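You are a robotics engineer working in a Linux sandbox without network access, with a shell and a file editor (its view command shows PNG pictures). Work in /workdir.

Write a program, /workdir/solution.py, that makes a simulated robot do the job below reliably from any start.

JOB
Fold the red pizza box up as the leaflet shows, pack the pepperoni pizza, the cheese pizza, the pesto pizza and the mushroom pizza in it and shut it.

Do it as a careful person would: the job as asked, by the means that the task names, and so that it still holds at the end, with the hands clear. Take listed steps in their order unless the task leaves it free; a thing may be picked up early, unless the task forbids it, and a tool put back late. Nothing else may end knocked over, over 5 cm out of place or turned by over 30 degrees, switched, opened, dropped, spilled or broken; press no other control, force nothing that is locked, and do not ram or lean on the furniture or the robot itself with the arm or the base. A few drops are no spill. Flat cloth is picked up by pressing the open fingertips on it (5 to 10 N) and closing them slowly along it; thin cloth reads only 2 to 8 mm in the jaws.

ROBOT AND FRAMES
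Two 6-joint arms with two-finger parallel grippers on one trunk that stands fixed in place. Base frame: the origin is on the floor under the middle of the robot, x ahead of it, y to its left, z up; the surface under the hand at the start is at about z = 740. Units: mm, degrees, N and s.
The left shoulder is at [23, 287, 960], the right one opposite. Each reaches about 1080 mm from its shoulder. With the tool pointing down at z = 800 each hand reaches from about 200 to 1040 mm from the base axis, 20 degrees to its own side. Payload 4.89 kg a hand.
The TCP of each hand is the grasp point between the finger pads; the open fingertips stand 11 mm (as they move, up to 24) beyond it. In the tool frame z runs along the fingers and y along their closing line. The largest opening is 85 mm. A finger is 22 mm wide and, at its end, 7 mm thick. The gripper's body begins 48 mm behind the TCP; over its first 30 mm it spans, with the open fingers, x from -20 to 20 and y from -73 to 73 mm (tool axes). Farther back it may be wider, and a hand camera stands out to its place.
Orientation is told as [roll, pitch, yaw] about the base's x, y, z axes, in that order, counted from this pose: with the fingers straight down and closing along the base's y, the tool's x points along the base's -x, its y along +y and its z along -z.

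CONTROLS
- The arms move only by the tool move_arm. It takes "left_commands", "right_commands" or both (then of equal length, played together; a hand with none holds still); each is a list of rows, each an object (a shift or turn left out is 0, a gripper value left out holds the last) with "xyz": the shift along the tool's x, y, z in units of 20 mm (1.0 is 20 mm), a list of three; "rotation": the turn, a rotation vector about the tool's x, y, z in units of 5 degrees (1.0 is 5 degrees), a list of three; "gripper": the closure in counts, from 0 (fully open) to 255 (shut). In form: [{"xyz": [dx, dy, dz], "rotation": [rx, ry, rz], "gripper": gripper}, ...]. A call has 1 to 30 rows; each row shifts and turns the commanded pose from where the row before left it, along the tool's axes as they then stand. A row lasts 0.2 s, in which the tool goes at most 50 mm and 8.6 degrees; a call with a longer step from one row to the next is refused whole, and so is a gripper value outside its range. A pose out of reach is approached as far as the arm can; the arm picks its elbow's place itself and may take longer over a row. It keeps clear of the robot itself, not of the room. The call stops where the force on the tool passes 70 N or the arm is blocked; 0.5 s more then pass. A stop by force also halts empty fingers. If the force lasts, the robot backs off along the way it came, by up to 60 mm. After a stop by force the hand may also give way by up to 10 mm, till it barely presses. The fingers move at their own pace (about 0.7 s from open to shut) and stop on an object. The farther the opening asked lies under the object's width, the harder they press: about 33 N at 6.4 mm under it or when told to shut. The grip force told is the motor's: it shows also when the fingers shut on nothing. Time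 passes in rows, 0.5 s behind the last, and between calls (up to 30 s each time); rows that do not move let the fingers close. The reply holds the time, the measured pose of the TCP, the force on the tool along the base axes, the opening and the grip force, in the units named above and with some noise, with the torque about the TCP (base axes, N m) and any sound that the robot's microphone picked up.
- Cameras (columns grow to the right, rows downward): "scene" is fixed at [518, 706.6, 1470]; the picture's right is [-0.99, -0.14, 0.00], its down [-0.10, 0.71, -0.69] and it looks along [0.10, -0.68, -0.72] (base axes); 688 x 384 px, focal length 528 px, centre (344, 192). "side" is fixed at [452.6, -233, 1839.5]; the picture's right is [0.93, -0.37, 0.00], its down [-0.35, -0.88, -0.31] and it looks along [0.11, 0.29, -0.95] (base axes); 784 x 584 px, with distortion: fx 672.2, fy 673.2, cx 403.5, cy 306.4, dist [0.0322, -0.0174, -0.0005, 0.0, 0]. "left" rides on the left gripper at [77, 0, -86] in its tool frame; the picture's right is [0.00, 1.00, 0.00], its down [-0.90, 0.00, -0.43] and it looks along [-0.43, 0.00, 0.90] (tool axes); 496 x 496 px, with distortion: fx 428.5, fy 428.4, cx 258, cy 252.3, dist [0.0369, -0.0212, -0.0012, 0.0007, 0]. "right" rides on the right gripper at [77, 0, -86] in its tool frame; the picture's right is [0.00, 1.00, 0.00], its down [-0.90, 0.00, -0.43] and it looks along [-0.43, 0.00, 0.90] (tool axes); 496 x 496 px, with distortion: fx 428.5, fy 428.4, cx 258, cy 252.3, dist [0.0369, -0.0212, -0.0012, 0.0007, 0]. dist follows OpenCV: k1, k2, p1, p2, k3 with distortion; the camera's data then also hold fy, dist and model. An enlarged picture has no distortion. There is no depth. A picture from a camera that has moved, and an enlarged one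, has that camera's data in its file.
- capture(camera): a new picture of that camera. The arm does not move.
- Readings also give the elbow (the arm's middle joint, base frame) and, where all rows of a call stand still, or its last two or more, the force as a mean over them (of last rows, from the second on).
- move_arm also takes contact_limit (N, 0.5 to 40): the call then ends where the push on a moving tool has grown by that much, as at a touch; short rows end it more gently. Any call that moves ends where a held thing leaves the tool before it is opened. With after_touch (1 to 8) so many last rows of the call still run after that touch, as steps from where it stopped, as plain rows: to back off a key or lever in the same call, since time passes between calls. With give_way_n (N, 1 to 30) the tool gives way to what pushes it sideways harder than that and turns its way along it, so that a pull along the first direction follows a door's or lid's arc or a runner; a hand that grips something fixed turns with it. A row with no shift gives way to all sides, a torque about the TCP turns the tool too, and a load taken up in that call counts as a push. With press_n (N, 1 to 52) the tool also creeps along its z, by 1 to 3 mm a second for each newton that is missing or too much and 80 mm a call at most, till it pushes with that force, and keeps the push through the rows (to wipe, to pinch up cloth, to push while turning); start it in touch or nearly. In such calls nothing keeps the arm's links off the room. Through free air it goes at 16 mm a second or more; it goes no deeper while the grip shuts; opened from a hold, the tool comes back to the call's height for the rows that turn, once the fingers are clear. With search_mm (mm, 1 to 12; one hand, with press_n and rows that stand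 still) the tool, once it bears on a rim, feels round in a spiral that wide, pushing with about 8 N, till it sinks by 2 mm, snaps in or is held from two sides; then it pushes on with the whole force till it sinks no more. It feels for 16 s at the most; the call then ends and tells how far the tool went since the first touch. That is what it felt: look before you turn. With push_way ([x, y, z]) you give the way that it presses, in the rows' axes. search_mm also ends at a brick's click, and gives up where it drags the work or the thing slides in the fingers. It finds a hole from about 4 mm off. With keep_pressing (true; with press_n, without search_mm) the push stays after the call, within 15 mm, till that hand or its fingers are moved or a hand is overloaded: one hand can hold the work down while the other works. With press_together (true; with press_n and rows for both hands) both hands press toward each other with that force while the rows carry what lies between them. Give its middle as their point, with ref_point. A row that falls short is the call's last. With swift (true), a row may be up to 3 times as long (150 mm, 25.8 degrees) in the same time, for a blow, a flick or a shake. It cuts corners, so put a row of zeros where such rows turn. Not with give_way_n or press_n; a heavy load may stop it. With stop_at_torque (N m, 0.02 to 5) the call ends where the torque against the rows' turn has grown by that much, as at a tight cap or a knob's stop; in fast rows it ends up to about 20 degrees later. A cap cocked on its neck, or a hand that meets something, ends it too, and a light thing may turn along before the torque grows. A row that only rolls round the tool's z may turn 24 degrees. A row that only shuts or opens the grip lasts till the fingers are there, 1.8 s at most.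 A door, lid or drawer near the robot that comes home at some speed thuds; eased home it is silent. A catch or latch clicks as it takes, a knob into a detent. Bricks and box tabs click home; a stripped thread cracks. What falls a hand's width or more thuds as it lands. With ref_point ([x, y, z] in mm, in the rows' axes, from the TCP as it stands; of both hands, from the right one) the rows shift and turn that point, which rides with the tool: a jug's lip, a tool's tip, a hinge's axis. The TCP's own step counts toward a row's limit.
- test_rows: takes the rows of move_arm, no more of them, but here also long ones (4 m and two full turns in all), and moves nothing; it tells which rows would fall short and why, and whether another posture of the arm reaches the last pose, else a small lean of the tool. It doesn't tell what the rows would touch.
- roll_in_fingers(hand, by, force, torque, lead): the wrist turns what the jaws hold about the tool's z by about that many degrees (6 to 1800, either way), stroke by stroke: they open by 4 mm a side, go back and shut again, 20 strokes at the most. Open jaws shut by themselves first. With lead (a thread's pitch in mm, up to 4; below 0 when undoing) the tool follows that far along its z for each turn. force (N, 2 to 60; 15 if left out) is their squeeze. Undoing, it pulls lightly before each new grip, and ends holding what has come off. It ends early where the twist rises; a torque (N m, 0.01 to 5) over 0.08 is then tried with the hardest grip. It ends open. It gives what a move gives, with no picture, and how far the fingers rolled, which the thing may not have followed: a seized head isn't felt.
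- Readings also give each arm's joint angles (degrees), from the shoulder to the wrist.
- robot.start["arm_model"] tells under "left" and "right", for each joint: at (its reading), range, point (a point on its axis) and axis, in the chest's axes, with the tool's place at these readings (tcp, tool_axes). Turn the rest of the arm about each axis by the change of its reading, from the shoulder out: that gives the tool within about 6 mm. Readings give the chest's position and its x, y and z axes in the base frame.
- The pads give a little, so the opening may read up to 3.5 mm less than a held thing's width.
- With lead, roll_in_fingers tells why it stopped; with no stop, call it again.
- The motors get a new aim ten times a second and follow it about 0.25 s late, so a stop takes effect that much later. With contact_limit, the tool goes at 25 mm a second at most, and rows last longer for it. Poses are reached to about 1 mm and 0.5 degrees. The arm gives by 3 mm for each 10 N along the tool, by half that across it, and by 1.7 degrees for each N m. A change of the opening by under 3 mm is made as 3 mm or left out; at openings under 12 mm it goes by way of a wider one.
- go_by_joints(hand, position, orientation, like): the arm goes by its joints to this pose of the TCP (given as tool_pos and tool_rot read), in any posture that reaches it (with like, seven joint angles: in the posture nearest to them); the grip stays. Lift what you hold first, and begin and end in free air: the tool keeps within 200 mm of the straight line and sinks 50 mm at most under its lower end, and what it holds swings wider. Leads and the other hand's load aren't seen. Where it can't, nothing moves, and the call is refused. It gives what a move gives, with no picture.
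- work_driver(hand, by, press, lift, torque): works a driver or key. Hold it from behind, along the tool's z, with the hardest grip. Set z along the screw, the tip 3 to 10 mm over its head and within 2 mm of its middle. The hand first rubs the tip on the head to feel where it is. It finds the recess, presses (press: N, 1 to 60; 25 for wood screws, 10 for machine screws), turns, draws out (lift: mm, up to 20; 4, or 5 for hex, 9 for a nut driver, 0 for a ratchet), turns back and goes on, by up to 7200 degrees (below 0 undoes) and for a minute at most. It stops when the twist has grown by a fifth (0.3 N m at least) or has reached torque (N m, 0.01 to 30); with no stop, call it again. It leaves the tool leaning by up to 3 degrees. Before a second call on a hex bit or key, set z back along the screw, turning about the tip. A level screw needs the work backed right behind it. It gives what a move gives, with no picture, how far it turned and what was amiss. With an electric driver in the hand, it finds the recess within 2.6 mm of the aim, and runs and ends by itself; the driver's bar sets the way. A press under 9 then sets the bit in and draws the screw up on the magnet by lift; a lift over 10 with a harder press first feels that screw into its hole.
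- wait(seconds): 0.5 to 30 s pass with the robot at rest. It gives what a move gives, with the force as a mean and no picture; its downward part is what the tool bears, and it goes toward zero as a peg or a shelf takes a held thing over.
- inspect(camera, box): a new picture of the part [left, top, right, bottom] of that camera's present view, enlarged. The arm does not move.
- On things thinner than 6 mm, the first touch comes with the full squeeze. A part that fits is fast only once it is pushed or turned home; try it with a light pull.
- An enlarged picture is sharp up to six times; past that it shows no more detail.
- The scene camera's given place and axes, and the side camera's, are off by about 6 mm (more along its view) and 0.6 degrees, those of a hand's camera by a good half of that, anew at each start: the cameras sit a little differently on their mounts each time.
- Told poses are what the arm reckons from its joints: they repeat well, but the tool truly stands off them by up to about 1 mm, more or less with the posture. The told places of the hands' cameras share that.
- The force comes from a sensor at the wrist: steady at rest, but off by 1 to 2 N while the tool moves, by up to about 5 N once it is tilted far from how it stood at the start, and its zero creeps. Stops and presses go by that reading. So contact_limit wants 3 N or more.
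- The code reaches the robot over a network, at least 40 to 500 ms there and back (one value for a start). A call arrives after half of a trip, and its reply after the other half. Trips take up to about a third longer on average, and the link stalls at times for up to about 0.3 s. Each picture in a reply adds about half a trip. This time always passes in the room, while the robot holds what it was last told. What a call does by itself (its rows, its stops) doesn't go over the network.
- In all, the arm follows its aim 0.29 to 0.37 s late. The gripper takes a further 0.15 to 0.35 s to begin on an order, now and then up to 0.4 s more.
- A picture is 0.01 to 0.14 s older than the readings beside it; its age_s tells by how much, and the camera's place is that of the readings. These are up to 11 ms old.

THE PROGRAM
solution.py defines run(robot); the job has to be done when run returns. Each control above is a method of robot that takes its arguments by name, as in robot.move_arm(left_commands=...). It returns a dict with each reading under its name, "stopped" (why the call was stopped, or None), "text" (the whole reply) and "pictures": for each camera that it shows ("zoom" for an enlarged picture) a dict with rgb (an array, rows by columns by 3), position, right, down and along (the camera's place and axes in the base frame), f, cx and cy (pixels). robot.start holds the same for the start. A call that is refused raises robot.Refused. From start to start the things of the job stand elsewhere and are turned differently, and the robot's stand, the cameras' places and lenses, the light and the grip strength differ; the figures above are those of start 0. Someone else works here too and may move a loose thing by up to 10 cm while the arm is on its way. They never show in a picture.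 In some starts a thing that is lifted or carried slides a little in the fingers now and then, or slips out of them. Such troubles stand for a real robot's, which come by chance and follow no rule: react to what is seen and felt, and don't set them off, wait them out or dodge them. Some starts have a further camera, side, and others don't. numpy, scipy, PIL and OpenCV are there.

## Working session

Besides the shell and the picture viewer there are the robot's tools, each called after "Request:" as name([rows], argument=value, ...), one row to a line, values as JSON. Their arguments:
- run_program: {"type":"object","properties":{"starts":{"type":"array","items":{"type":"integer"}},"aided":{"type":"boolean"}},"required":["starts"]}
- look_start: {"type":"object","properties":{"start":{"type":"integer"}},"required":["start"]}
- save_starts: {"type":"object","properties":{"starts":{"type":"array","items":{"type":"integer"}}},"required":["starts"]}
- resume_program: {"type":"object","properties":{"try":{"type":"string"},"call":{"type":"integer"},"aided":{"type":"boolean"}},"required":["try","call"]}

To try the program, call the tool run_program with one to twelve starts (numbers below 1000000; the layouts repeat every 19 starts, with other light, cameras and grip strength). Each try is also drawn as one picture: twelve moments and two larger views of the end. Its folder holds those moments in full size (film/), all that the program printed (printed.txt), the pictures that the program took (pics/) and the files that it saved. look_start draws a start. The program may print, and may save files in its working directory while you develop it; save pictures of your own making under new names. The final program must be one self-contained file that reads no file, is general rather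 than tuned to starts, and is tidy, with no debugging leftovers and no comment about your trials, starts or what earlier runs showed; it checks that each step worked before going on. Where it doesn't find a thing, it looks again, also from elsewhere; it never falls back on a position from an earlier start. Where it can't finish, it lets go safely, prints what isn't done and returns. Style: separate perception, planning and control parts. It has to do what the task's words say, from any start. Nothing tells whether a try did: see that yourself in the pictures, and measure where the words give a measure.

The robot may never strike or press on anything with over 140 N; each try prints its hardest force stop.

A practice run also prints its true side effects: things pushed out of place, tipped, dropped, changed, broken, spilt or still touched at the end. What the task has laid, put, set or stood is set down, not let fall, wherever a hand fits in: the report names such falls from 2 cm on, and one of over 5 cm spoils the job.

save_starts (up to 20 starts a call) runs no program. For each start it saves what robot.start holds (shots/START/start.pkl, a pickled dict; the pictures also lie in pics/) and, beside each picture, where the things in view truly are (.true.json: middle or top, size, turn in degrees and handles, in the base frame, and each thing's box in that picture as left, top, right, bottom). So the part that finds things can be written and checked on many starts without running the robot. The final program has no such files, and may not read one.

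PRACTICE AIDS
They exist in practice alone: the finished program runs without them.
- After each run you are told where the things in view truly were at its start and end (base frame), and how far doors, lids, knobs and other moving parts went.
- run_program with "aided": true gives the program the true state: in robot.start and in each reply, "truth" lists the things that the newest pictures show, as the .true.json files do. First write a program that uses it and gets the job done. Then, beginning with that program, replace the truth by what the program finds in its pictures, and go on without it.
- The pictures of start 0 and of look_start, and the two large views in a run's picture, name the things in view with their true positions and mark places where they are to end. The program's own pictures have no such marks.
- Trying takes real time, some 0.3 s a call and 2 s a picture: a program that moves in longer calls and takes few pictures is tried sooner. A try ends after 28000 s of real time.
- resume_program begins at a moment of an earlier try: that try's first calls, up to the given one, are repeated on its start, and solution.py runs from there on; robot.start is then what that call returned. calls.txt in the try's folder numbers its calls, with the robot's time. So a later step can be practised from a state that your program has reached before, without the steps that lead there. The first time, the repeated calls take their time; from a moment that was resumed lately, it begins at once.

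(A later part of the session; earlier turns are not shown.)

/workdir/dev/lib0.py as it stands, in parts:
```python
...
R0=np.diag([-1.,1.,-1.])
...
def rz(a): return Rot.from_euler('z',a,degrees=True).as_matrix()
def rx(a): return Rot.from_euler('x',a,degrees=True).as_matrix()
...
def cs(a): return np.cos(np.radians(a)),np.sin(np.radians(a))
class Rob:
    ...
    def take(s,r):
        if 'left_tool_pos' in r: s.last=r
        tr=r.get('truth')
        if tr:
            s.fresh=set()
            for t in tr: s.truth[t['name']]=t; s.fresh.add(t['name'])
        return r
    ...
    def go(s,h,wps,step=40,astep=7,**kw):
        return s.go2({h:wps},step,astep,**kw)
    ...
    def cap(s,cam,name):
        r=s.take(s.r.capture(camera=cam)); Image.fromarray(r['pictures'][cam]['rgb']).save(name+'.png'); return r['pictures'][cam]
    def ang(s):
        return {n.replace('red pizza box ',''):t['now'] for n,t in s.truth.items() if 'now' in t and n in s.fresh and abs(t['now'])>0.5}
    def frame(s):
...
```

```bash
cd /workdir; ls; ls dev; cat dev/lib0.py; cat dev/e7.py; cat last.sh
```

```text
dev
last.sh
pics
runs
shots
solution.py
start0
tools_geom.py
tools_summary.py
e1.py
e2.py
e3.py
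e4.py
e5.py
e6.py
e7.py
lib0.py
showgrip.py
topviews.py
import numpy as np, time
from PIL import Image
from scipy.spatial.transform import Rotation as Rot
R0=np.diag([-1.,1.,-1.])
np.set_printoptions(precision=1,suppress=True,linewidth=200)
LOG=open('log.txt','w')
def log(*a): print(*a,file=LOG,flush=True)
def rz(a): return Rot.from_euler('z',a,degrees=True).as_matrix()
def rx(a): return Rot.from_euler('x',a,degrees=True).as_matrix()
def ry(a): return Rot.from_euler('y',a,degrees=True).as_matrix()
def cs(a): return np.cos(np.radians(a)),np.sin(np.radians(a))
class Rob:
    def __init__(s,robot):
        s.r=robot; s.last=robot.start; s.truth={}; s.fresh=set(); s.take(robot.start); s.cmd={}; s.cams=dict(robot.start.get('pictures',{}))
        if 'left_tool_pos' not in robot.start: s.take(robot.wait(seconds=0.5))
        for h in('left','right'): s.sync(h)
    def sync(s,h): s.cmd[h]=s.pose(h)
    def take(s,r):
        if 'left_tool_pos' in r: s.last=r
        tr=r.get('truth')
        if tr:
            s.fresh=set()
            for t in tr: s.truth[t['name']]=t; s.fresh.add(t['name'])
        return r
    def pose(s,h):
        return np.array(s.last[h+'_tool_pos'],float), Rot.from_euler('xyz',s.last[h+'_tool_rot'],degrees=True).as_matrix()@R0
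    def force(s,h): return np.array(s.last.get(h+'_mean force',s.last[h+'_force']),float)
    def rows(s,h,wps,step=40,astep=7):
        p,R=s.cmd[h]; out=[]
        for w in wps:
            q=np.array(w[0],float) if w[0] is not None else p; Q=w[1] if w[1] is not None else R
            g=w[2] if len(w)>2 else None
            st=w[3] if len(w)>3 else step
            rv=Rot.from_matrix(R.T@Q).as_rotvec(degrees=True)
            n=max(1,int(np.ceil(max(np.linalg.norm(q-p)/st,np.linalg.norm(rv)/astep))))
            dR=Rot.from_rotvec(rv/n,degrees=True).as_matrix(); d=(q-p)/n
            for i in range(n):
                row={'xyz':(R.T@d/20).tolist(),'rotation':(rv/n/5).tolist()}
                if g is not None: row['gripper']=int(g)
                out.append(row); R=R@dR
            p=q;R=Q
        s.cmd[h]=(p,R)
        return out
    def go(s,h,wps,step=40,astep=7,**kw):
        return s.go2({h:wps},step,astep,**kw)
    def go2(s,W,step=40,astep=7,**kw):
        rows={h:s.rows(h,w,step,astep) for h,w in W.items()}
        n=max(map(len,rows.values()))
        for h in rows: rows[h]+=[{'xyz':[0,0,0]}]*(n-len(rows[h]))
        for i in range(0,n,30):
            r=s.take(s.r.move_arm(**{h+'_commands':rows[h][i:i+30] for h in rows},**kw))
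            extra=[l for l in r['text'].split('\n') if not l.startswith(('left','right','chest','t:'))]
            if extra: log('  #',extra)
            if r['stopped']:
                for h in rows: s.sync(h)
                break
        if 'press_n' in kw:
            for h in rows: s.sync(h)
        return r
    def zoom(s,cam,P,half,name):
        if cam not in s.cams: s.cams[cam]=s.take(s.r.capture(camera=cam))['pictures'][cam]
        c=s.cams[cam]
        d=np.array(P)-c['position']; z=d@c['along']
        u=c['cx']+c['f']*(d@c['right'])/z; v=c['cy']+c['f']*(d@c['down'])/z; k=c['f']*half/z
        H,W=c['rgb'].shape[:2]
        r=s.take(s.r.inspect(camera=cam,box=[int(max(0,u-k)),int(max(0,v-k*H/W)),int(min(W,u+k)),int(min(H,v+k*H/W))]))
        Image.fromarray(r['pictures']['zoom']['rgb']).save(name+'.png')
    def cap(s,cam,name):
        r=s.take(s.r.capture(camera=cam)); Image.fromarray(r['pictures'][cam]['rgb']).save(name+'.png'); return r['pictures'][cam]
    def ang(s):
        return {n.replace('red pizza box ',''):t['now'] for n,t in s.truth.items() if 'now' in t and n in s.fresh and abs(t['now'])>0.5}
    def frame(s):
        t=s.truth['red pizza box']; C=np.array(t['centre'],float); C[2]=740; yaw=t['yaw']
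        L={'left side':(-81.4,0),'right side':(81.5,0),'back wall':(0,86.6),'front wall':(0,-86.5)}
        A=[(0,0)];Bp=[C[:2]]
        for n,p in L.items():
            n='red pizza box '+n
            if n in s.fresh: A.append(p); Bp.append(s.truth[n]['pivot'][:2])
        A=np.array(A,float);Bp=np.array(Bp,float)
        if len(A)>3:
            a=A-A.mean(0);c=Bp-Bp.mean(0); y2=np.degrees(np.arctan2((a[:,0]*c[:,1]-a[:,1]*c[:,0]).sum(),(a*c).sum()))
            yaw=yaw+np.clip((y2-yaw+180)%360-180,-.5,.5)
        C[:2]=(Bp-A@rz(yaw)[:2,:2].T).mean(0)
        s.C=C; s.B=rz(yaw); s.yaw=yaw
    def at(s,P,R,corner=(0,0,24)):
        "TCP pose that puts the tool point `corner` on box point P, with box-frame orientation R"
        R=s.B@R
        return s.C+s.B@np.array(P,float)-R@np.array(corner,float),R
    def st(s,tag,h='right',corner=(0,0,24)):
        p,R=s.pose(h); t=s.truth['red pizza box']
        log('  ',tag,s.B.T@(p+R@np.array(corner,float)-s.C),s.B.T@s.force(h),s.ang(),s.B.T@(t['centre']-s.C),round(t['yaw']-s.yaw,1),t['tilt'])
H=[(None,None)]*2
def run(robot):
    b=Rob(robot); b.frame()
    RL=ry(-25)@R0; c=(11,0,24)
    b.go('left',[(*b.at((-15,0,60),RL,c),255),b.at((-15,0,9),RL,c)])
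    b.go('left',[b.at((-15,0,-5),RL,c)],contact_limit=4)
    b.go('left',[(None,None)]*6,press_n=45,keep_pressing=True,push_way=(RL.T@[0,0,-1.]).tolist())
    R=rz(180)@R0; c=(-11,0,24)
    P=lambda x,z: b.at((x,0,z),R,c)
    st=lambda t: b.st(t,'right',c)
    b.go('right',[(*P(127,100),255),P(127,10)]); b.cap('side','s'); b.take(robot.wait(seconds=1)); st('free')
    b.go('right',[P(127,-3)],contact_limit=3); st('touch')
    b.go('right',[P(119,-1),P(113,-1)]+H,step=3); st('push')
    def at(a,sq=0):
        c,s_=cs(a)
        return P(81.5+(41-sq)*c+1.3*s_,(41-sq*.5)*s_)
    for a in (6,12,16,20,24,28,32,36,40,45,50):
        b.go('right',[at(a,10)]); st(a)
    b.go('right',[P(128,28),P(128,2)]+H); st('off')
    if b.ang().get('right side',0)<5: return
    def at2(a):
        c,s_=cs(a)
        if a<=90: return P(81.5+41*c+1.3*s_,min(max(1,41*s_-8),33))
        return P(81.5+33*c+1.3*s_,1.3+33*s_-1.3*c)
    for A,T in ((60,0),(90,0),(120,0),(120,10)):
        a0=b.ang().get('right side',0)
        b.go('right',[at2(a) for a in np.arange(a0,A+.1,6)]+[at2(A)]); st((A,T))
        if T: b.take(robot.wait(seconds=T)); st('held')
        b.go('right',[at2(a) for a in np.arange(A,max(5,A*.6-30),-8)]); st('    back')
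#!/bin/bash
d=$(ls -d /workdir/runs/* | tail -1); echo $d; date; cat $d/log.txt | cut -c1-${1:-300}
```

View /workdir/start0/pics/000_side.png

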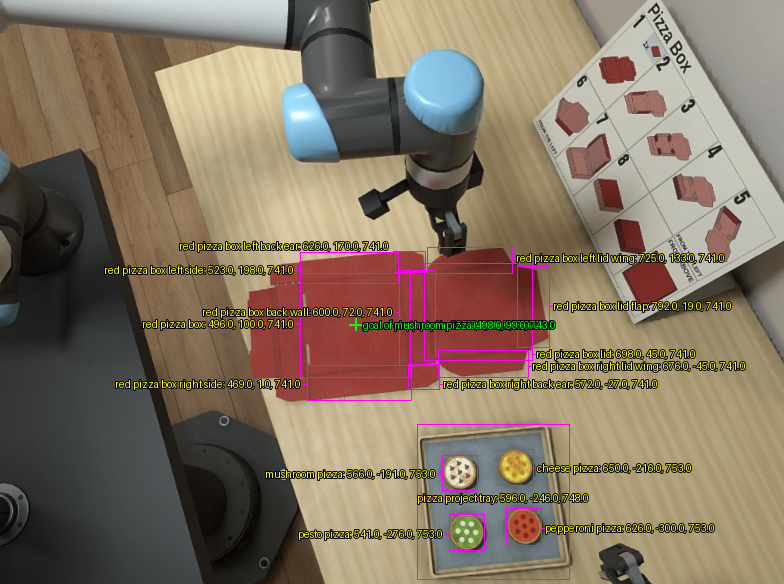

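```bash
cd /workdir; cat tools_summary.py | head -40; python tools_summary.py | head -60; cat dev/topviews.py; ls pics | head -50; ls runs
```

```text
import json,pickle,numpy as np
for s in range(19):
    d=pickle.load(open(f'shots/{s}/start.pkl','rb'))
    T={}
    for c in ['scene','side','left','right']:
        try:
            for t in json.load(open(f'shots/{s}/pics/000_{c}.true.json'))['things']: T[t['name']]=t
        except Exception as e: pass
    b=T['red pizza box']; tr=[T[n] for n in T if 'tray' in n]
    tr=tr[0] if tr else None
    print(s,'box',b['centre'],b['size'],b['yaw'],'tray',tr and (tr['centre'],tr['yaw'],tr['size']),'pz',T['cheese pizza']['size'],'L',d['left_tool_pos'],'R',d['right_tool_pos'],len(d['pictures']),d['chest position'], [n for n in T if 'pizza' not in n])
    if s<2: print(list(T))
0 box [496.0, 100.0, 741.0] [163.0, 173.0, 3.0] -105.0 tray ([596.0, -246.0, 748.0], 74.0, [210.0, 210.0, 16.0]) pz [52.0, 52.0, 16.0] L [637.1, 119.6, 1008.3] R [645.9, -403.0, 1052.6] 4 [0.1, 0.1, 960.1] []
['red pizza box', 'pepperoni pizza', 'red pizza box inside', 'cheese pizza', 'pesto pizza', 'mushroom pizza', 'red pizza box left back ear', 'red pizza box back wall', 'red pizza box left lid wing', 'red pizza box lid', 'red pizza box left side', 'red pizza box right back ear', 'red pizza box right lid wing', 'red pizza box lid flap', 'red pizza box right side', 'pizza project tray']
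1 box [525.0, 74.0, 741.0] [163.0, 173.0, 3.0] -31.0 tray None pz [52.0, 52.0, 16.0] L [617.1, 56.1, 1013.4] R [437.2, -350.6, 1058.3] 4 [-0.1, 0.1, 960.0] []
['red pizza box', 'pepperoni pizza', 'red pizza box inside', 'cheese pizza', 'pesto pizza', 'mushroom pizza', 'red pizza box right side', 'red pizza box right back ear', 'red pizza box back wall', 'red pizza box right front ear', 'red pizza box front wall', 'red pizza box right lid wing', 'red pizza box wall top', 'red pizza box left side', 'red pizza box lid', 'red pizza box left back ear']
2 box [475.0, -31.0, 741.0] [163.0, 173.0, 3.0] -51.0 tray ([479.0, -409.0, 748.0], 18.0, [210.0, 210.0, 16.0]) pz [52.0, 52.0, 16.0] L [560.9, 0.2, 1037.0] R [395.1, -446.0, 1042.8] 4 [0.0, 0.1, 959.9] []
3 box [708.0, 80.0, 741.0] [163.0, 173.0, 3.0] -15.0 tray ([742.0, -300.0, 748.0], 124.0, [210.0, 210.0, 16.0]) pz [52.0, 52.0, 16.0] L [544.5, 135.6, 1066.5] R [519.5, -424.4, 1016.6] 4 [0.1, -0.0, 960.0] []
4 box [659.0, 80.0, 741.0] [163.0, 173.0, 3.0] -84.0 tray ([771.0, -246.0, 748.0], 42.0, [210.0, 210.0, 16.0]) pz [52.0, 52.0, 16.0] L [579.4, 147.7, 1057.7] R [560.6, -309.5, 1024.1] 4 [-0.0, 0.1, 960.0] []
5 box [417.0, 113.0, 741.0] [163.0, 173.0, 3.0] -33.0 tray ([429.0, -229.0, 748.0], -86.0, [210.0, 210.0, 16.0]) pz [52.0, 52.0, 16.0] L [692.0, 209.8, 1013.9] R [666.9, -377.5, 1041.6] 4 [-0.0, 0.1, 960.0] []
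6 box [708.0, 99.0, 741.0] [163.0, 173.0, 3.0] 46.0 tray ([727.0, -321.0, 748.0], 158.0, [210.0, 210.0, 16.0]) pz [52.0, 52.0, 16.0] L [558.8, 45.5, 1057.1] R [645.0, -399.4, 1048.9] 4 [0.1, 0.0, 960.0] []
7 box [419.0, 130.0, 741.0] [163.0, 173.0, 3.0] -28.0 tray ([543.0, -185.0, 748.0], -2.0, [210.0, 210.0, 16.0]) pz [52.0, 52.0, 16.0] L [535.4, 165.9, 1072.5] R [450.2, -333.8, 976.3] 4 [-0.1, 0.0, 960.0] []
8 box [462.0, -62.0, 741.0] [163.0, 173.0, 3.0] -90.0 tray None pz [52.0, 52.0, 16.0] L [472.8, -39.4, 996.9] R [380.6, -577.8, 1012.6] 4 [0.1, -0.1, 959.7] []
9 box [433.0, 140.0, 741.0] [163.0, 173.0, 3.0] -92.0 tray ([501.0, -268.0, 748.0], 83.0, [210.0, 210.0, 16.0]) pz [52.0, 52.0, 16.0] L [661.9, 147.2, 1006.8] R [506.7, -387.8, 1059.6] 4 [0.1, 0.1, 959.8] []
10 box [591.0, 55.0, 741.0] [163.0, 173.0, 3.0] -1.0 tray None pz [52.0, 52.0, 16.0] L [553.6, 88.2, 975.2] R [470.5, -304.8, 1000.5] 4 [0.0, 0.1, 960.0] []
11 box [436.0, 72.0, 741.0] [163.0, 173.0, 3.0] -39.0 tray ([555.0, -277.0, 748.0], 34.0, [210.0, 210.0, 16.0]) pz [52.0, 52.0, 16.0] L [550.3, 107.5, 1069.0] R [561.9, -360.0, 1019.9] 4 [-0.0, -0.1, 960.1] []
12 box [542.0, 33.0, 741.0] [163.0, 173.0, 3.0] -84.0 tray None pz [52.0, 52.0, 16.0] L [644.5, 50.4, 985.6] R [419.0, -372.8, 1080.1] 4 [-0.1, 0.1, 959.9] []
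13 box [598.0, 55.0, 741.0] [163.0, 173.0, 3.0] -18.0 tray None pz [52.0, 52.0, 16.0] L [641.0, 140.7, 1041.0] R [476.6, -366.6, 1077.9] 4 [0.0, -0.1, 960.1] []
14 box [427.0, -2.0, 741.0] [163.0, 173.0, 3.0] -107.0 tray ([489.0, -283.0, 748.0], 1.0, [210.0, 210.0, 16.0]) pz [52.0, 52.0, 16.0] L [657.5, 21.6, 973.8] R [472.9, -493.1, 1023.0] 4 [0.1, 0.1, 959.9] []
15 box [541.0, -13.0, 741.0] [163.0, 173.0, 3.0] 40.0 tray None pz [52.0, 52.0, 16.0] L [560.7, 10.9, 1042.1] R [375.9, -415.4, 1047.7] 4 [0.2, -0.1, 959.9] []
16 box [653.0, -82.0, 741.0] [163.0, 173.0, 3.0] -94.0 tray None pz [52.0, 52.0, 16.0] L [646.3, 16.4, 992.4] R [557.8, -500.0, 1074.1] 4 [0.1, -0.1, 960.0] []
17 box [720.0, -18.0, 741.0] [163.0, 173.0, 3.0] 30.0 tray None pz [52.0, 52.0, 16.0] L [559.6, 29.0, 1034.9] R [408.8, -431.6, 1004.4] 4 [0.0, 0.0, 960.1] []
18 box [593.0, -28.0, 741.0] [163.0, 173.0, 3.0] -29.0 tray None pz [52.0, 52.0, 16.0] L [560.0, 20.9, 1056.7] R [396.2, -396.5, 1037.2] 4 [-0.0, 0.0, 959.8] []
import pickle,numpy as np,cv2,json
def proj(c,P):
    d=P-c['position']; z=d@c['along']; x=(d@c['right'])/z; y=(d@c['down'])/z
    if 'dist' in c:
        k1,k2,p1,p2,k3=c['dist']; r2=np.minimum(x*x+y*y,1.5); k=1+k1*r2+k2*r2*r2
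        x,y=x*k+2*p1*x*y+p2*(r2+2*x*x),y*k+p1*(r2+2*y*y)+2*p2*x*y
    u=c['cx']+c['f']*x; v=c['cy']+c.get('fy',c['f'])*y
    return np.where(z>0,u,-9),v
ims=[]
S=4
for s in range(19):
    d=pickle.load(open(f'shots/{s}/start.pkl','rb'))
    X,Y=np.meshgrid(np.arange(1400,100,-S),np.arange(900,-700,-S),indexing='ij')
    P=np.dstack([X,Y,X*0+740.])
    u,v=proj(d['pictures']['scene'],P)
    im=cv2.remap(d['pictures']['scene']['rgb'],u.astype('f4'),v.astype('f4'),1)
    u,v=proj(d['pictures']['side'],P)
    im2=cv2.remap(d['pictures']['side']['rgb'],u.astype('f4'),v.astype('f4'),1)
    m=im.sum(2)==0; im[m]=im2[m]
    for x in range(200,1400,200):
        for y in range(-600,900,200): cv2.circle(im,((900-y)//S,(1400-x)//S),2,(0,255,0) if y and x!=600 else (0,0,255),-1)
    cv2.putText(im,str(s),(5,25),0,.8,(255,255,0),2); ims.append(im)
ims.append(im*0)
cv2.imwrite('pics/top.png',np.vstack([np.hstack(ims[i:i+5]) for i in range(0,20,5)])[...,::-1])
for s in range(19):
    for c in ['scene','side','left','right']:
        for t in json.load(open(f'shots/{s}/pics/000_{c}.true.json'))['things']:
            if 'leaflet' in t['name']: print(s,t)
grip.png
m1.png
m2.png
top.png
002_start0
003_start0
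004_start0
005_start0
006_start0
007_start0
008_start0
009_start0
010_start0
011_start0
012_start0
013_start0
014_start0
015_start0
016_start0
017_start0
018_start0
```

View /workdir/pics/top.png

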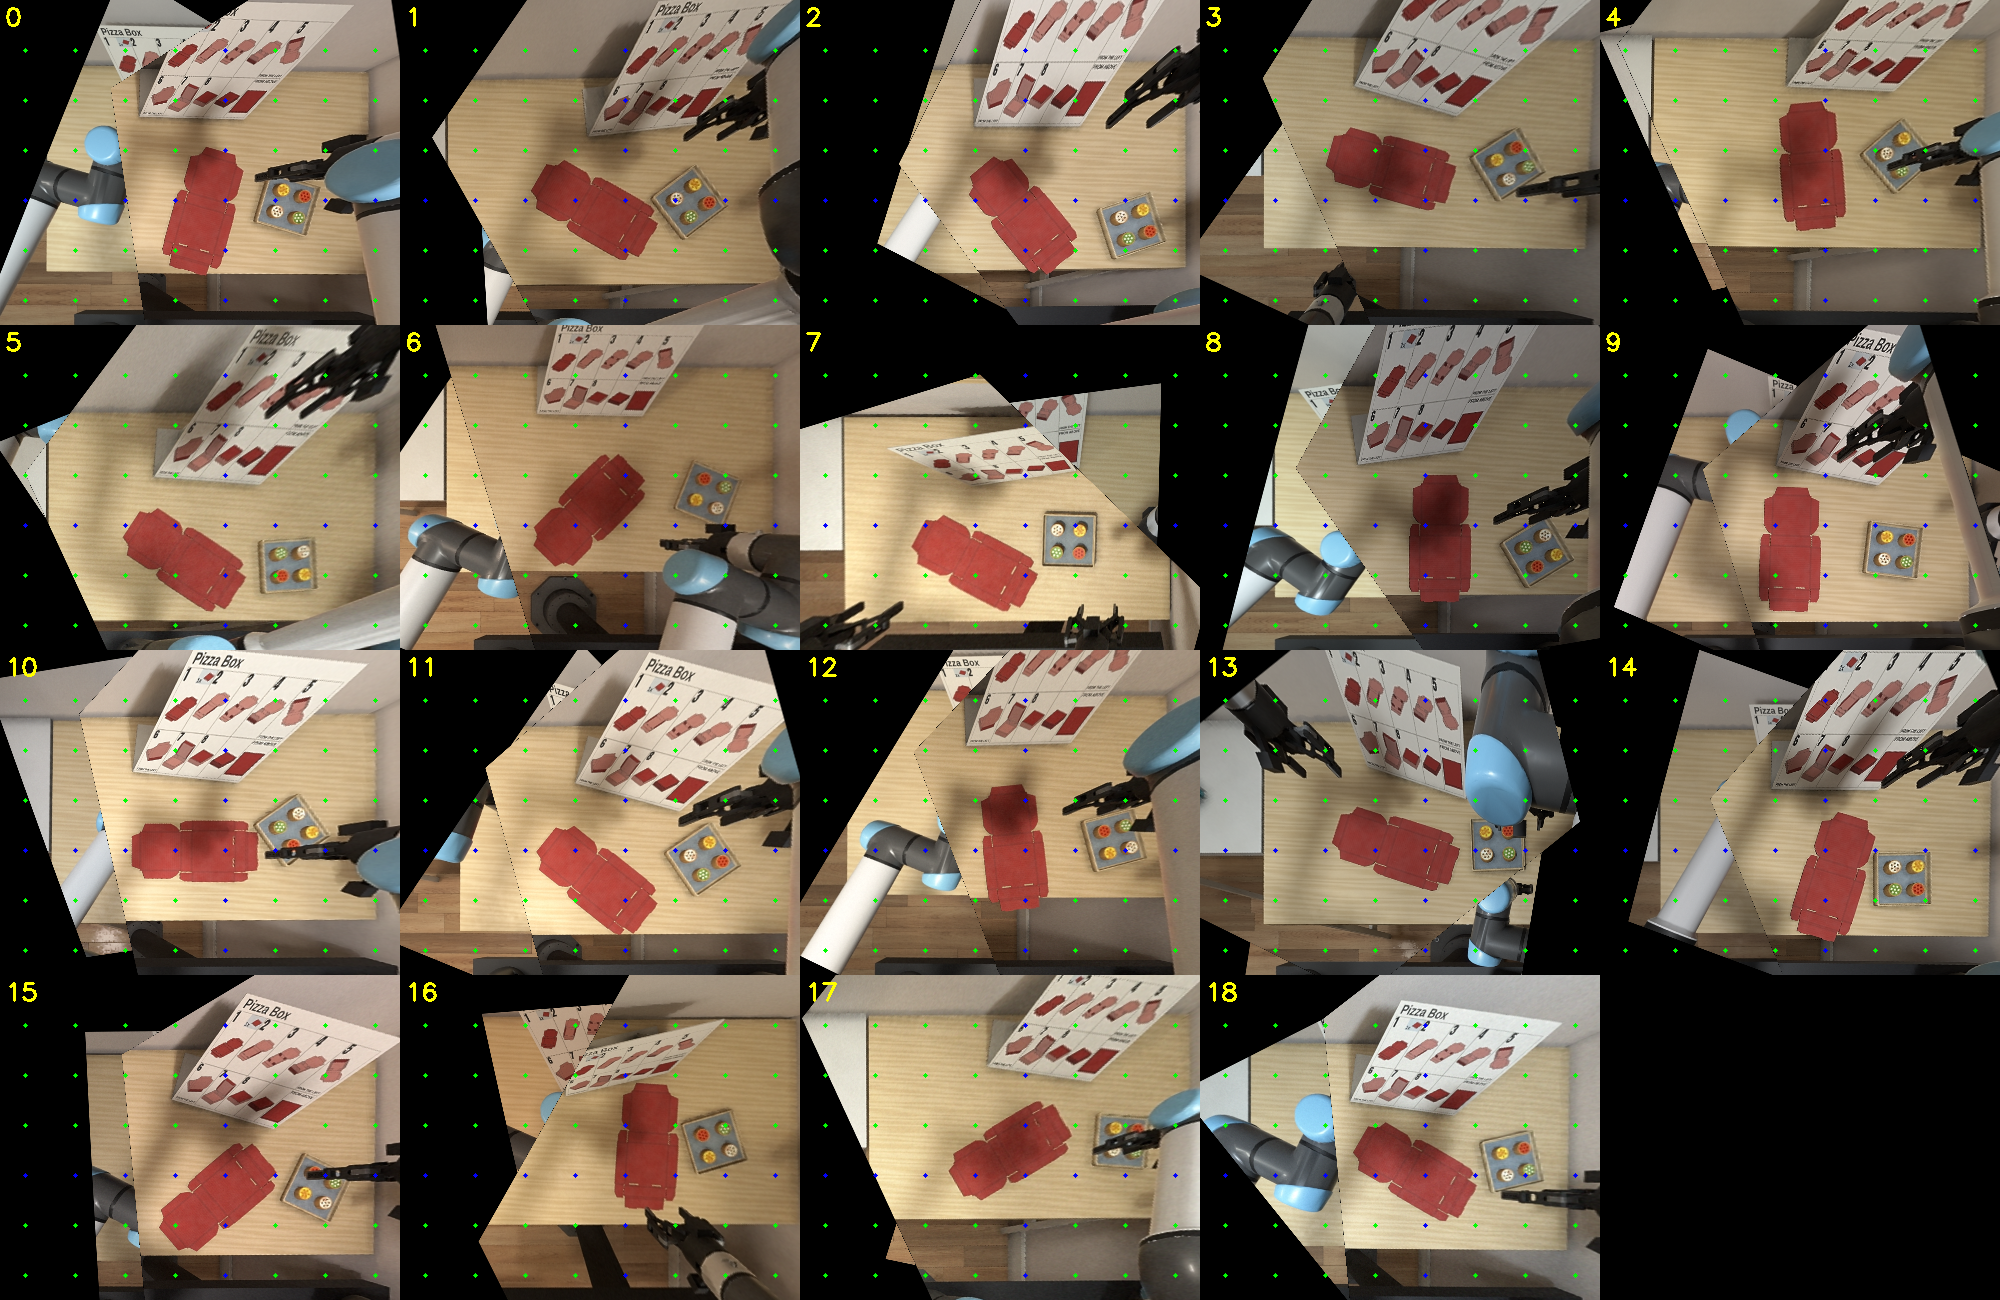

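```bash
cd /workdir; cat > dev/e8.py <<'EOF'
def hold(b,h,P,R,c,F=45):
    b.go(h,[(*b.at((P[0],P[1],90),R,c),255),b.at((P[0],P[1],9),R,c)])
    b.go(h,[b.at((P[0],P[1],-5),R,c)],contact_limit=4)
    b.go(h,[(None,None)]*6,press_n=F,keep_pressing=True,push_way=(R.T@[0,0,-1.]).tolist())
def side(b,s,SQ):
    nm='right side' if s>0 else 'left side'
    R=R0; c=(11*s,0,24)
    P=lambda x,z,y=0: b.at((s*x,y,z),R,c)
    def st(t):
        b.st(t,'right',c)
    b.go('right',[(*P(127,100),255),P(127,10)]); b.cap('side','s'); st('free')
    b.go('right',[P(127,-3)],contact_limit=3); st('touch')
    def at(a,sq=0):
        c,s_=cs(a)
        return P(81.5+(41-sq)*c+1.3*s_,(41-sq*.5)*s_)
    for k in range(4):
        b.go('right',[P(122,-1),P(122.5-SQ,-1)]+H,step=4); st('push')
        b.go('right',[at(a,SQ if a<=30 else SQ*(50-a)/25) for a in range(5,46,5)]); st('arc')
        ok=b.ang().get(nm,0)>25
        if ok: break
        b.go('right',[P(128,28),P(128,-1)]+H); st('off')
    if not ok: return
    def at2(a,y):
        c,s_=cs(a)
        if a<=90: return P(81.5+41*c+1.3*s_,min(max(1,41*s_-8),33),y)
        return P(81.5+33*c+1.3*s_,1.3+33*s_-1.3*c,y)
    b.go('right',[P(128,28),P(128,4,-45)]+H); st('off')
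    a0=b.ang().get(nm,0)
    for A,T in ((90,0),(140,0),(150,0),(155,8)):
        b.go('right',[at2(a,-45) for a in np.arange(a0,A+.1,6)]+[at2(A,-45)]); st((A,T))
        if T: b.take(b.r.wait(seconds=T)); st('held')
        a0=A
    b.cap('scene','over%d'%s)
    b.go('right',[at2(a,-45) for a in np.arange(A,60,-8)]); st('    back')
    b.go('right',[P(110,100,-45)]); st('up')
def run(robot):
    b=Rob(robot); b.frame()
    RL=rx(-35)@rz(-90)@R0; c=(11,0,24)
    hold(b,'left',(0,25),RL,c); b.st('hold','left',c)
    side(b,1,9)
    side(b,-1,12)
    b.cap('side','end')
EOF
cat dev/lib0.py dev/e8.py > solution.py; python -c "
exec(open('dev/lib0.py').read().replace(\"'log.txt'\",\"'/dev/null'\"))
print((rx(-35)@rz(-90)@R0*100))"
```

```text
[[ -0.  100.    0. ]
 [ 81.9   0.  -57.4]
 [-57.4  -0.  -81.9]]
```

Request:
run_program(starts=[3], aided=true)

```text
start 3: the program ran to its end; ended at 80 s after 36 calls; force stops 0; side effects: pizza box is still touched; picture: runs/019_start3/film.png
truly, at the start (base frame, mm): red pizza box middle [708.0, 80.0, 741.0], turned -15.0 degrees; pepperoni pizza middle [803.0, -313.0, 753.0], turned 124.0 degrees; red pizza box inside top [709.0, 81.0, 743.0], turned -15.0 degrees; cheese pizza middle [755.0, -239.0, 753.0], turned 164.0 degrees; pesto pizza middle [730.0, -361.0, 753.0], turned -156.0 degrees; mushroom pizza middle [681.0, -288.0, 753.0], turned -116.0 degrees; red pizza box left side middle [609.0, 106.0, 741.0], turned to 0.0 degrees (shut 90.0, open 0.0); red pizza box left back ear middle [637.0, 209.0, 741.0], turned to 0.0 degrees (shut 90.0, open 0.0); red pizza box left front ear middle [582.0, 1.0, 741.0], turned to -0.0 degrees (shut 90.0, open 0.0); pizza project tray middle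 [742.0, -300.0, 748.0], turned 124.0 degrees; red pizza box back wall middle [736.0, 183.0, 741.0], turned to -0.0 degrees (shut 90.0, open 0.0); red pizza box front wall middle [681.0, -24.0, 741.0], turned to -0.0 degrees (shut 90.0, open 0.0); red pizza box left lid wing middle [673.0, 308.0, 741.0], turned to 0.0 degrees (shut 90.0, open 0.0); red pizza box wall top middle [674.0, -47.0, 741.0], turned to -0.0 degrees (shut 90.0, open 0.0); red pizza box inner wall middle [668.0, -70.0, 741.0], turned to 0.0 degrees (shut 90.0, open 0.0); red pizza box lid middle [762.0, 282.0, 741.0], turned to 0.0 degrees (shut 90.0, open 0.0)
truly, at the end (base frame, mm): red pizza box middle [714.0, 80.0, 741.0], turned -15.0 degrees; pepperoni pizza middle [803.0, -313.0, 753.0], turned 124.0 degrees; red pizza box inside top [714.0, 81.0, 743.0], turned -15.0 degrees; cheese pizza middle [755.0, -239.0, 753.0], turned 164.0 degrees; pesto pizza middle [730.0, -361.0, 753.0], turned -156.0 degrees; mushroom pizza middle [681.0, -288.0, 753.0], turned -116.0 degrees; red pizza box left side middle [615.0, 105.0, 741.0], turned to 0.1 degrees (shut 90.0, open 0.0); red pizza box back wall middle [741.0, 183.0, 741.0], turned to 0.4 degrees (shut 90.0, open 0.0); red pizza box right side middle [794.0, 59.0, 762.0], turned to 86.8 degrees (shut 90.0, open 0.0); red pizza box right back ear middle [825.0, 160.0, 761.0], turned to -13.0 degrees (shut 90.0, open 0.0); red pizza box left back ear middle [642.0, 208.0, 742.0], turned to 0.6 degrees (shut 90.0, open 0.0); red pizza box left front ear middle [587.0, 0.0, 742.0], turned to -0.0 degrees (shut 90.0, open 0.0); red pizza box front wall middle [686.0, -24.0, 742.0], turned to 0.2 degrees (shut 90.0, open 0.0); red pizza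 box wall top middle [680.0, -47.0, 742.0], turned to -0.0 degrees (shut 90.0, open 0.0); red pizza box right front ear middle [772.0, -47.0, 762.0], turned to -13.0 degrees (shut 90.0, open 0.0); red pizza box lid middle [767.0, 282.0, 742.0], turned to -0.4 degrees (shut 90.0, open 0.0)
truly, parts that move: red pizza box left side turns from 90 (shut) to 0 (open) degrees: 0 at the start, 0 to 0.2 on the way, 0.1 at the end; red pizza box left back ear turns from 90 (shut) to 0 (open) degrees: 0 at the start, 0 to 0.6 on the way, 0.6 at the end; red pizza box left front ear turns from 90 (shut) to 0 (open) degrees: -0 at the start, -0 to -0 on the way, -0 at the end; red pizza box back wall turns from 90 (shut) to 0 (open) degrees: -0 at the start, -0 to 0.4 on the way, 0.4 at the end; red pizza box front wall turns from 90 (shut) to 0 (open) degrees: -0 at the start, -0 to 0.2 on the way, 0.2 at the end; red pizza box left lid wing turns from 90 (shut) to 0 (open) degrees: 0 at the start, 0 to 0 on the way, 0 at the end; red pizza box wall top turns from 90 (shut) to 0 (open) degrees: -0 at the start, -0 to -0 on the way, -0 at the end; red pizza box inner wall turns from 90 (shut) to 0 (open) degrees: 0 at the start, 0 to 0 on the way, -0 at the end
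```

```bash
cd /workdir; ./last.sh
```

```text
/workdir/runs/019_start3
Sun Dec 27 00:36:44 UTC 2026
  # ["stopped in row 1 (left hand): the force on the tool changed by as much as was asked; the commanded pose now lies on the row's line, as far along as the tool got"]
   hold [ 0.8 24.7  1.6] [-8.9 -2.4 33.2] {} [-0.2  0.3  1. ] 0.1 0
   free [127.7  -0.7   9.9] [ 0.   0.  -0.1] {} [0.7 0.5 1. ] 0.1 0
  # ["stopped in row 1 (right hand): the force on the tool changed by as much as was asked; the commanded pose now lies on the row's line, as far along as the tool got"]
   touch [128.   -0.    0.2] [-0.3  0.   0.1] {} [0.7 0.5 1. ] 0.1 0
   push [122.9  -0.7   0.7] [23.2  4.  -0. ] {'right side': 1.0} [0.7 0.5 1. ] 0.1 0
   arc [109.9  -0.1  27.7] [-0.3  0.   0. ] {'right side': 2.6} [-0.2  0.3  1. ] 0.1 0
   off [127.6  -0.    0.1] [-0.6 -0.7  1.7] {'right side': 2.6} [0.7 0.5 1. ] 0.1 0
   push [123.   -0.3   0.8] [22.5  4.3  0.5] {'right side': 4.0} [0.7 0.5 1. ] 0.1 0
   arc [112.3  -0.6  27.4] [ 4.8  0.6 -2.4] {'right side': 44.3} [-0.2  0.3  1. ] 0.1 0
   off [127.5 -45.1   3.8] [-0.1 -0.3 -0.2] {'right side': 17.2} [0.7 0.5 1. ] 0.1 0
   (90, 0) [ 84.3 -45.4  33.6] [ 4.3 -0.8  1.9] {'right side': 88.9} [0.7 0.5 1. ] 0.1 0
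   (140, 0) [ 60.2 -45.8  25.2] [ 6.7 -1.3  3.1] {'right side': 135.4, 'right back ear': -1.7, 'right front ear': -1.7} [0.7 0.5 1. ] 0.1 0
   (150, 0) [ 58.1 -45.7  23. ] [ 8.6 -1.7  7.4] {'right side': 140.4, 'right back ear': -11.2, 'right front ear': -11.3} [0.7 0.5 1. ] 0.1 0
   (155, 8) [ 56.9 -45.8  21.7] [10.3  0.6  8.5] {'right side': 143.3, 'right back ear': -19.0, 'right front ear': -19.0} [0.7 0.5 1. ] 0.1 0
   held [ 55.9 -45.6  20.4] [ 8.8 -0.6  7.6] {'right side': 146.3, 'right back ear': -27.9, 'right front ear': -27.9} [0.7 0.5 1. ] 0.1 0
       back [ 98.7 -45.   29.6] [-0.5 -0.1  0.3] {'right side': 86.9, 'right back ear': -13.1, 'right front ear': -13.0} [0.7 0.5 1. ] 0.1 0
   up [109.6 -45.4  99.7] [ 0.1 -0.2 -0.5] {'right side': 86.9, 'right back ear': -13.1, 'right front ear': -13.0} [0.7 0.5 1. ] 0.1 0
   free [-127.4    0.1    9.3] [ 0.1 -0.1 -0.1] {'right side': 86.9, 'right back ear': -13.1, 'right front ear': -13.0} [0.7 0.5 1. ] 0.1 0
  # ["stopped in row 1 (right hand): the force on the tool changed by as much as was asked; the commanded pose now lies on the row's line, as far along as the tool got"]
   touch [-126.7   -0.     0.2] [ 0.3 -1.1  1.1] {'right side': 86.9, 'right back ear': -13.1, 'right front ear': -13.0} [0.7 0.5 1. ] 0.1 0
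   push [-118.     0.1    0.2] [-18.1  -2.1   5.7] {'right side': 86.8, 'right back ear': -13.1, 'right front ear': -13.0} [3.6 1.3 1. ] 0.1 0
   arc [-110.4   -0.3   28. ] [-0.1 -0.4 -0.2] {'right side': 86.8, 'right back ear': -13.1, 'right front ear': -13.0} [4.6 1.6 1. ] 0.1 0
   off [-128.3   -0.2    0.2] [-0.7 -0.8  2.1] {'right side': 86.8, 'right back ear': -13.1, 'right front ear': -13.0} [4.6 1.6 1. ] 0.1 0
   push [-117.3   -0.2   -0. ] [-14.6  -1.2   5.7] {'right side': 86.8, 'right back ear': -13.1, 'right front ear': -13.0} [4.6 1.6 1. ] 0.1 0
   arc [-110.3   -0.2   27.8] [ 0.   0.  -0.3] {'right side': 86.8, 'right back ear': -13.0, 'right front ear': -13.0} [4.6 1.6 1. ] 0.1 0
   off [-128.3   -0.6    0.1] [ 0.3 -1.   2.5] {'right side': 86.8, 'right back ear': -13.0, 'right front ear': -13.0} [4.6 1.6 1. ] 0.1 0
   push [-116.9   -0.     0.2] [-14.3  -1.8   5.8] {'right side': 86.8, 'right back ear': -13.0, 'right front ear': -13.0} [4.6 1.6 1. ] 0.1 0
   arc [-109.9   -0.4   28.1] [-0.3 -0.1 -0.5] {'right side': 86.8, 'right back ear': -13.0, 'right front ear': -13.0} [4.6 1.6 1. ] 0.1 0
   off [-128.4   -0.     0.1] [-0.1 -0.3  2. ] {'right side': 86.8, 'right back ear': -13.0, 'right front ear': -13.0} [4.6 1.6 1. ] 0.1 0
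   push [-116.5   -0.2    0.1] [-14.1  -3.4   6. ] {'right side': 86.8, 'right back ear': -13.0, 'right front ear': -13.0} [5.6 1.8 1. ] 0.1 0
   arc [-109.7   -0.4   28.3] [-0.1 -0.2 -0.4] {'left back ear': 0.6, 'right side': 86.8, 'right back ear': -13.0, 'right front ear': -13.0} [5.6 1.8 1. ] 0.1 0
   off [-128.4   -0.4    0. ] [-0.4 -0.8  2.2] {'left back ear': 0.6, 'right side': 86.8, 'right back ear': -13.0, 'right front ear': -13.0} [5.6 1.8 1. ] 0.1 0
```

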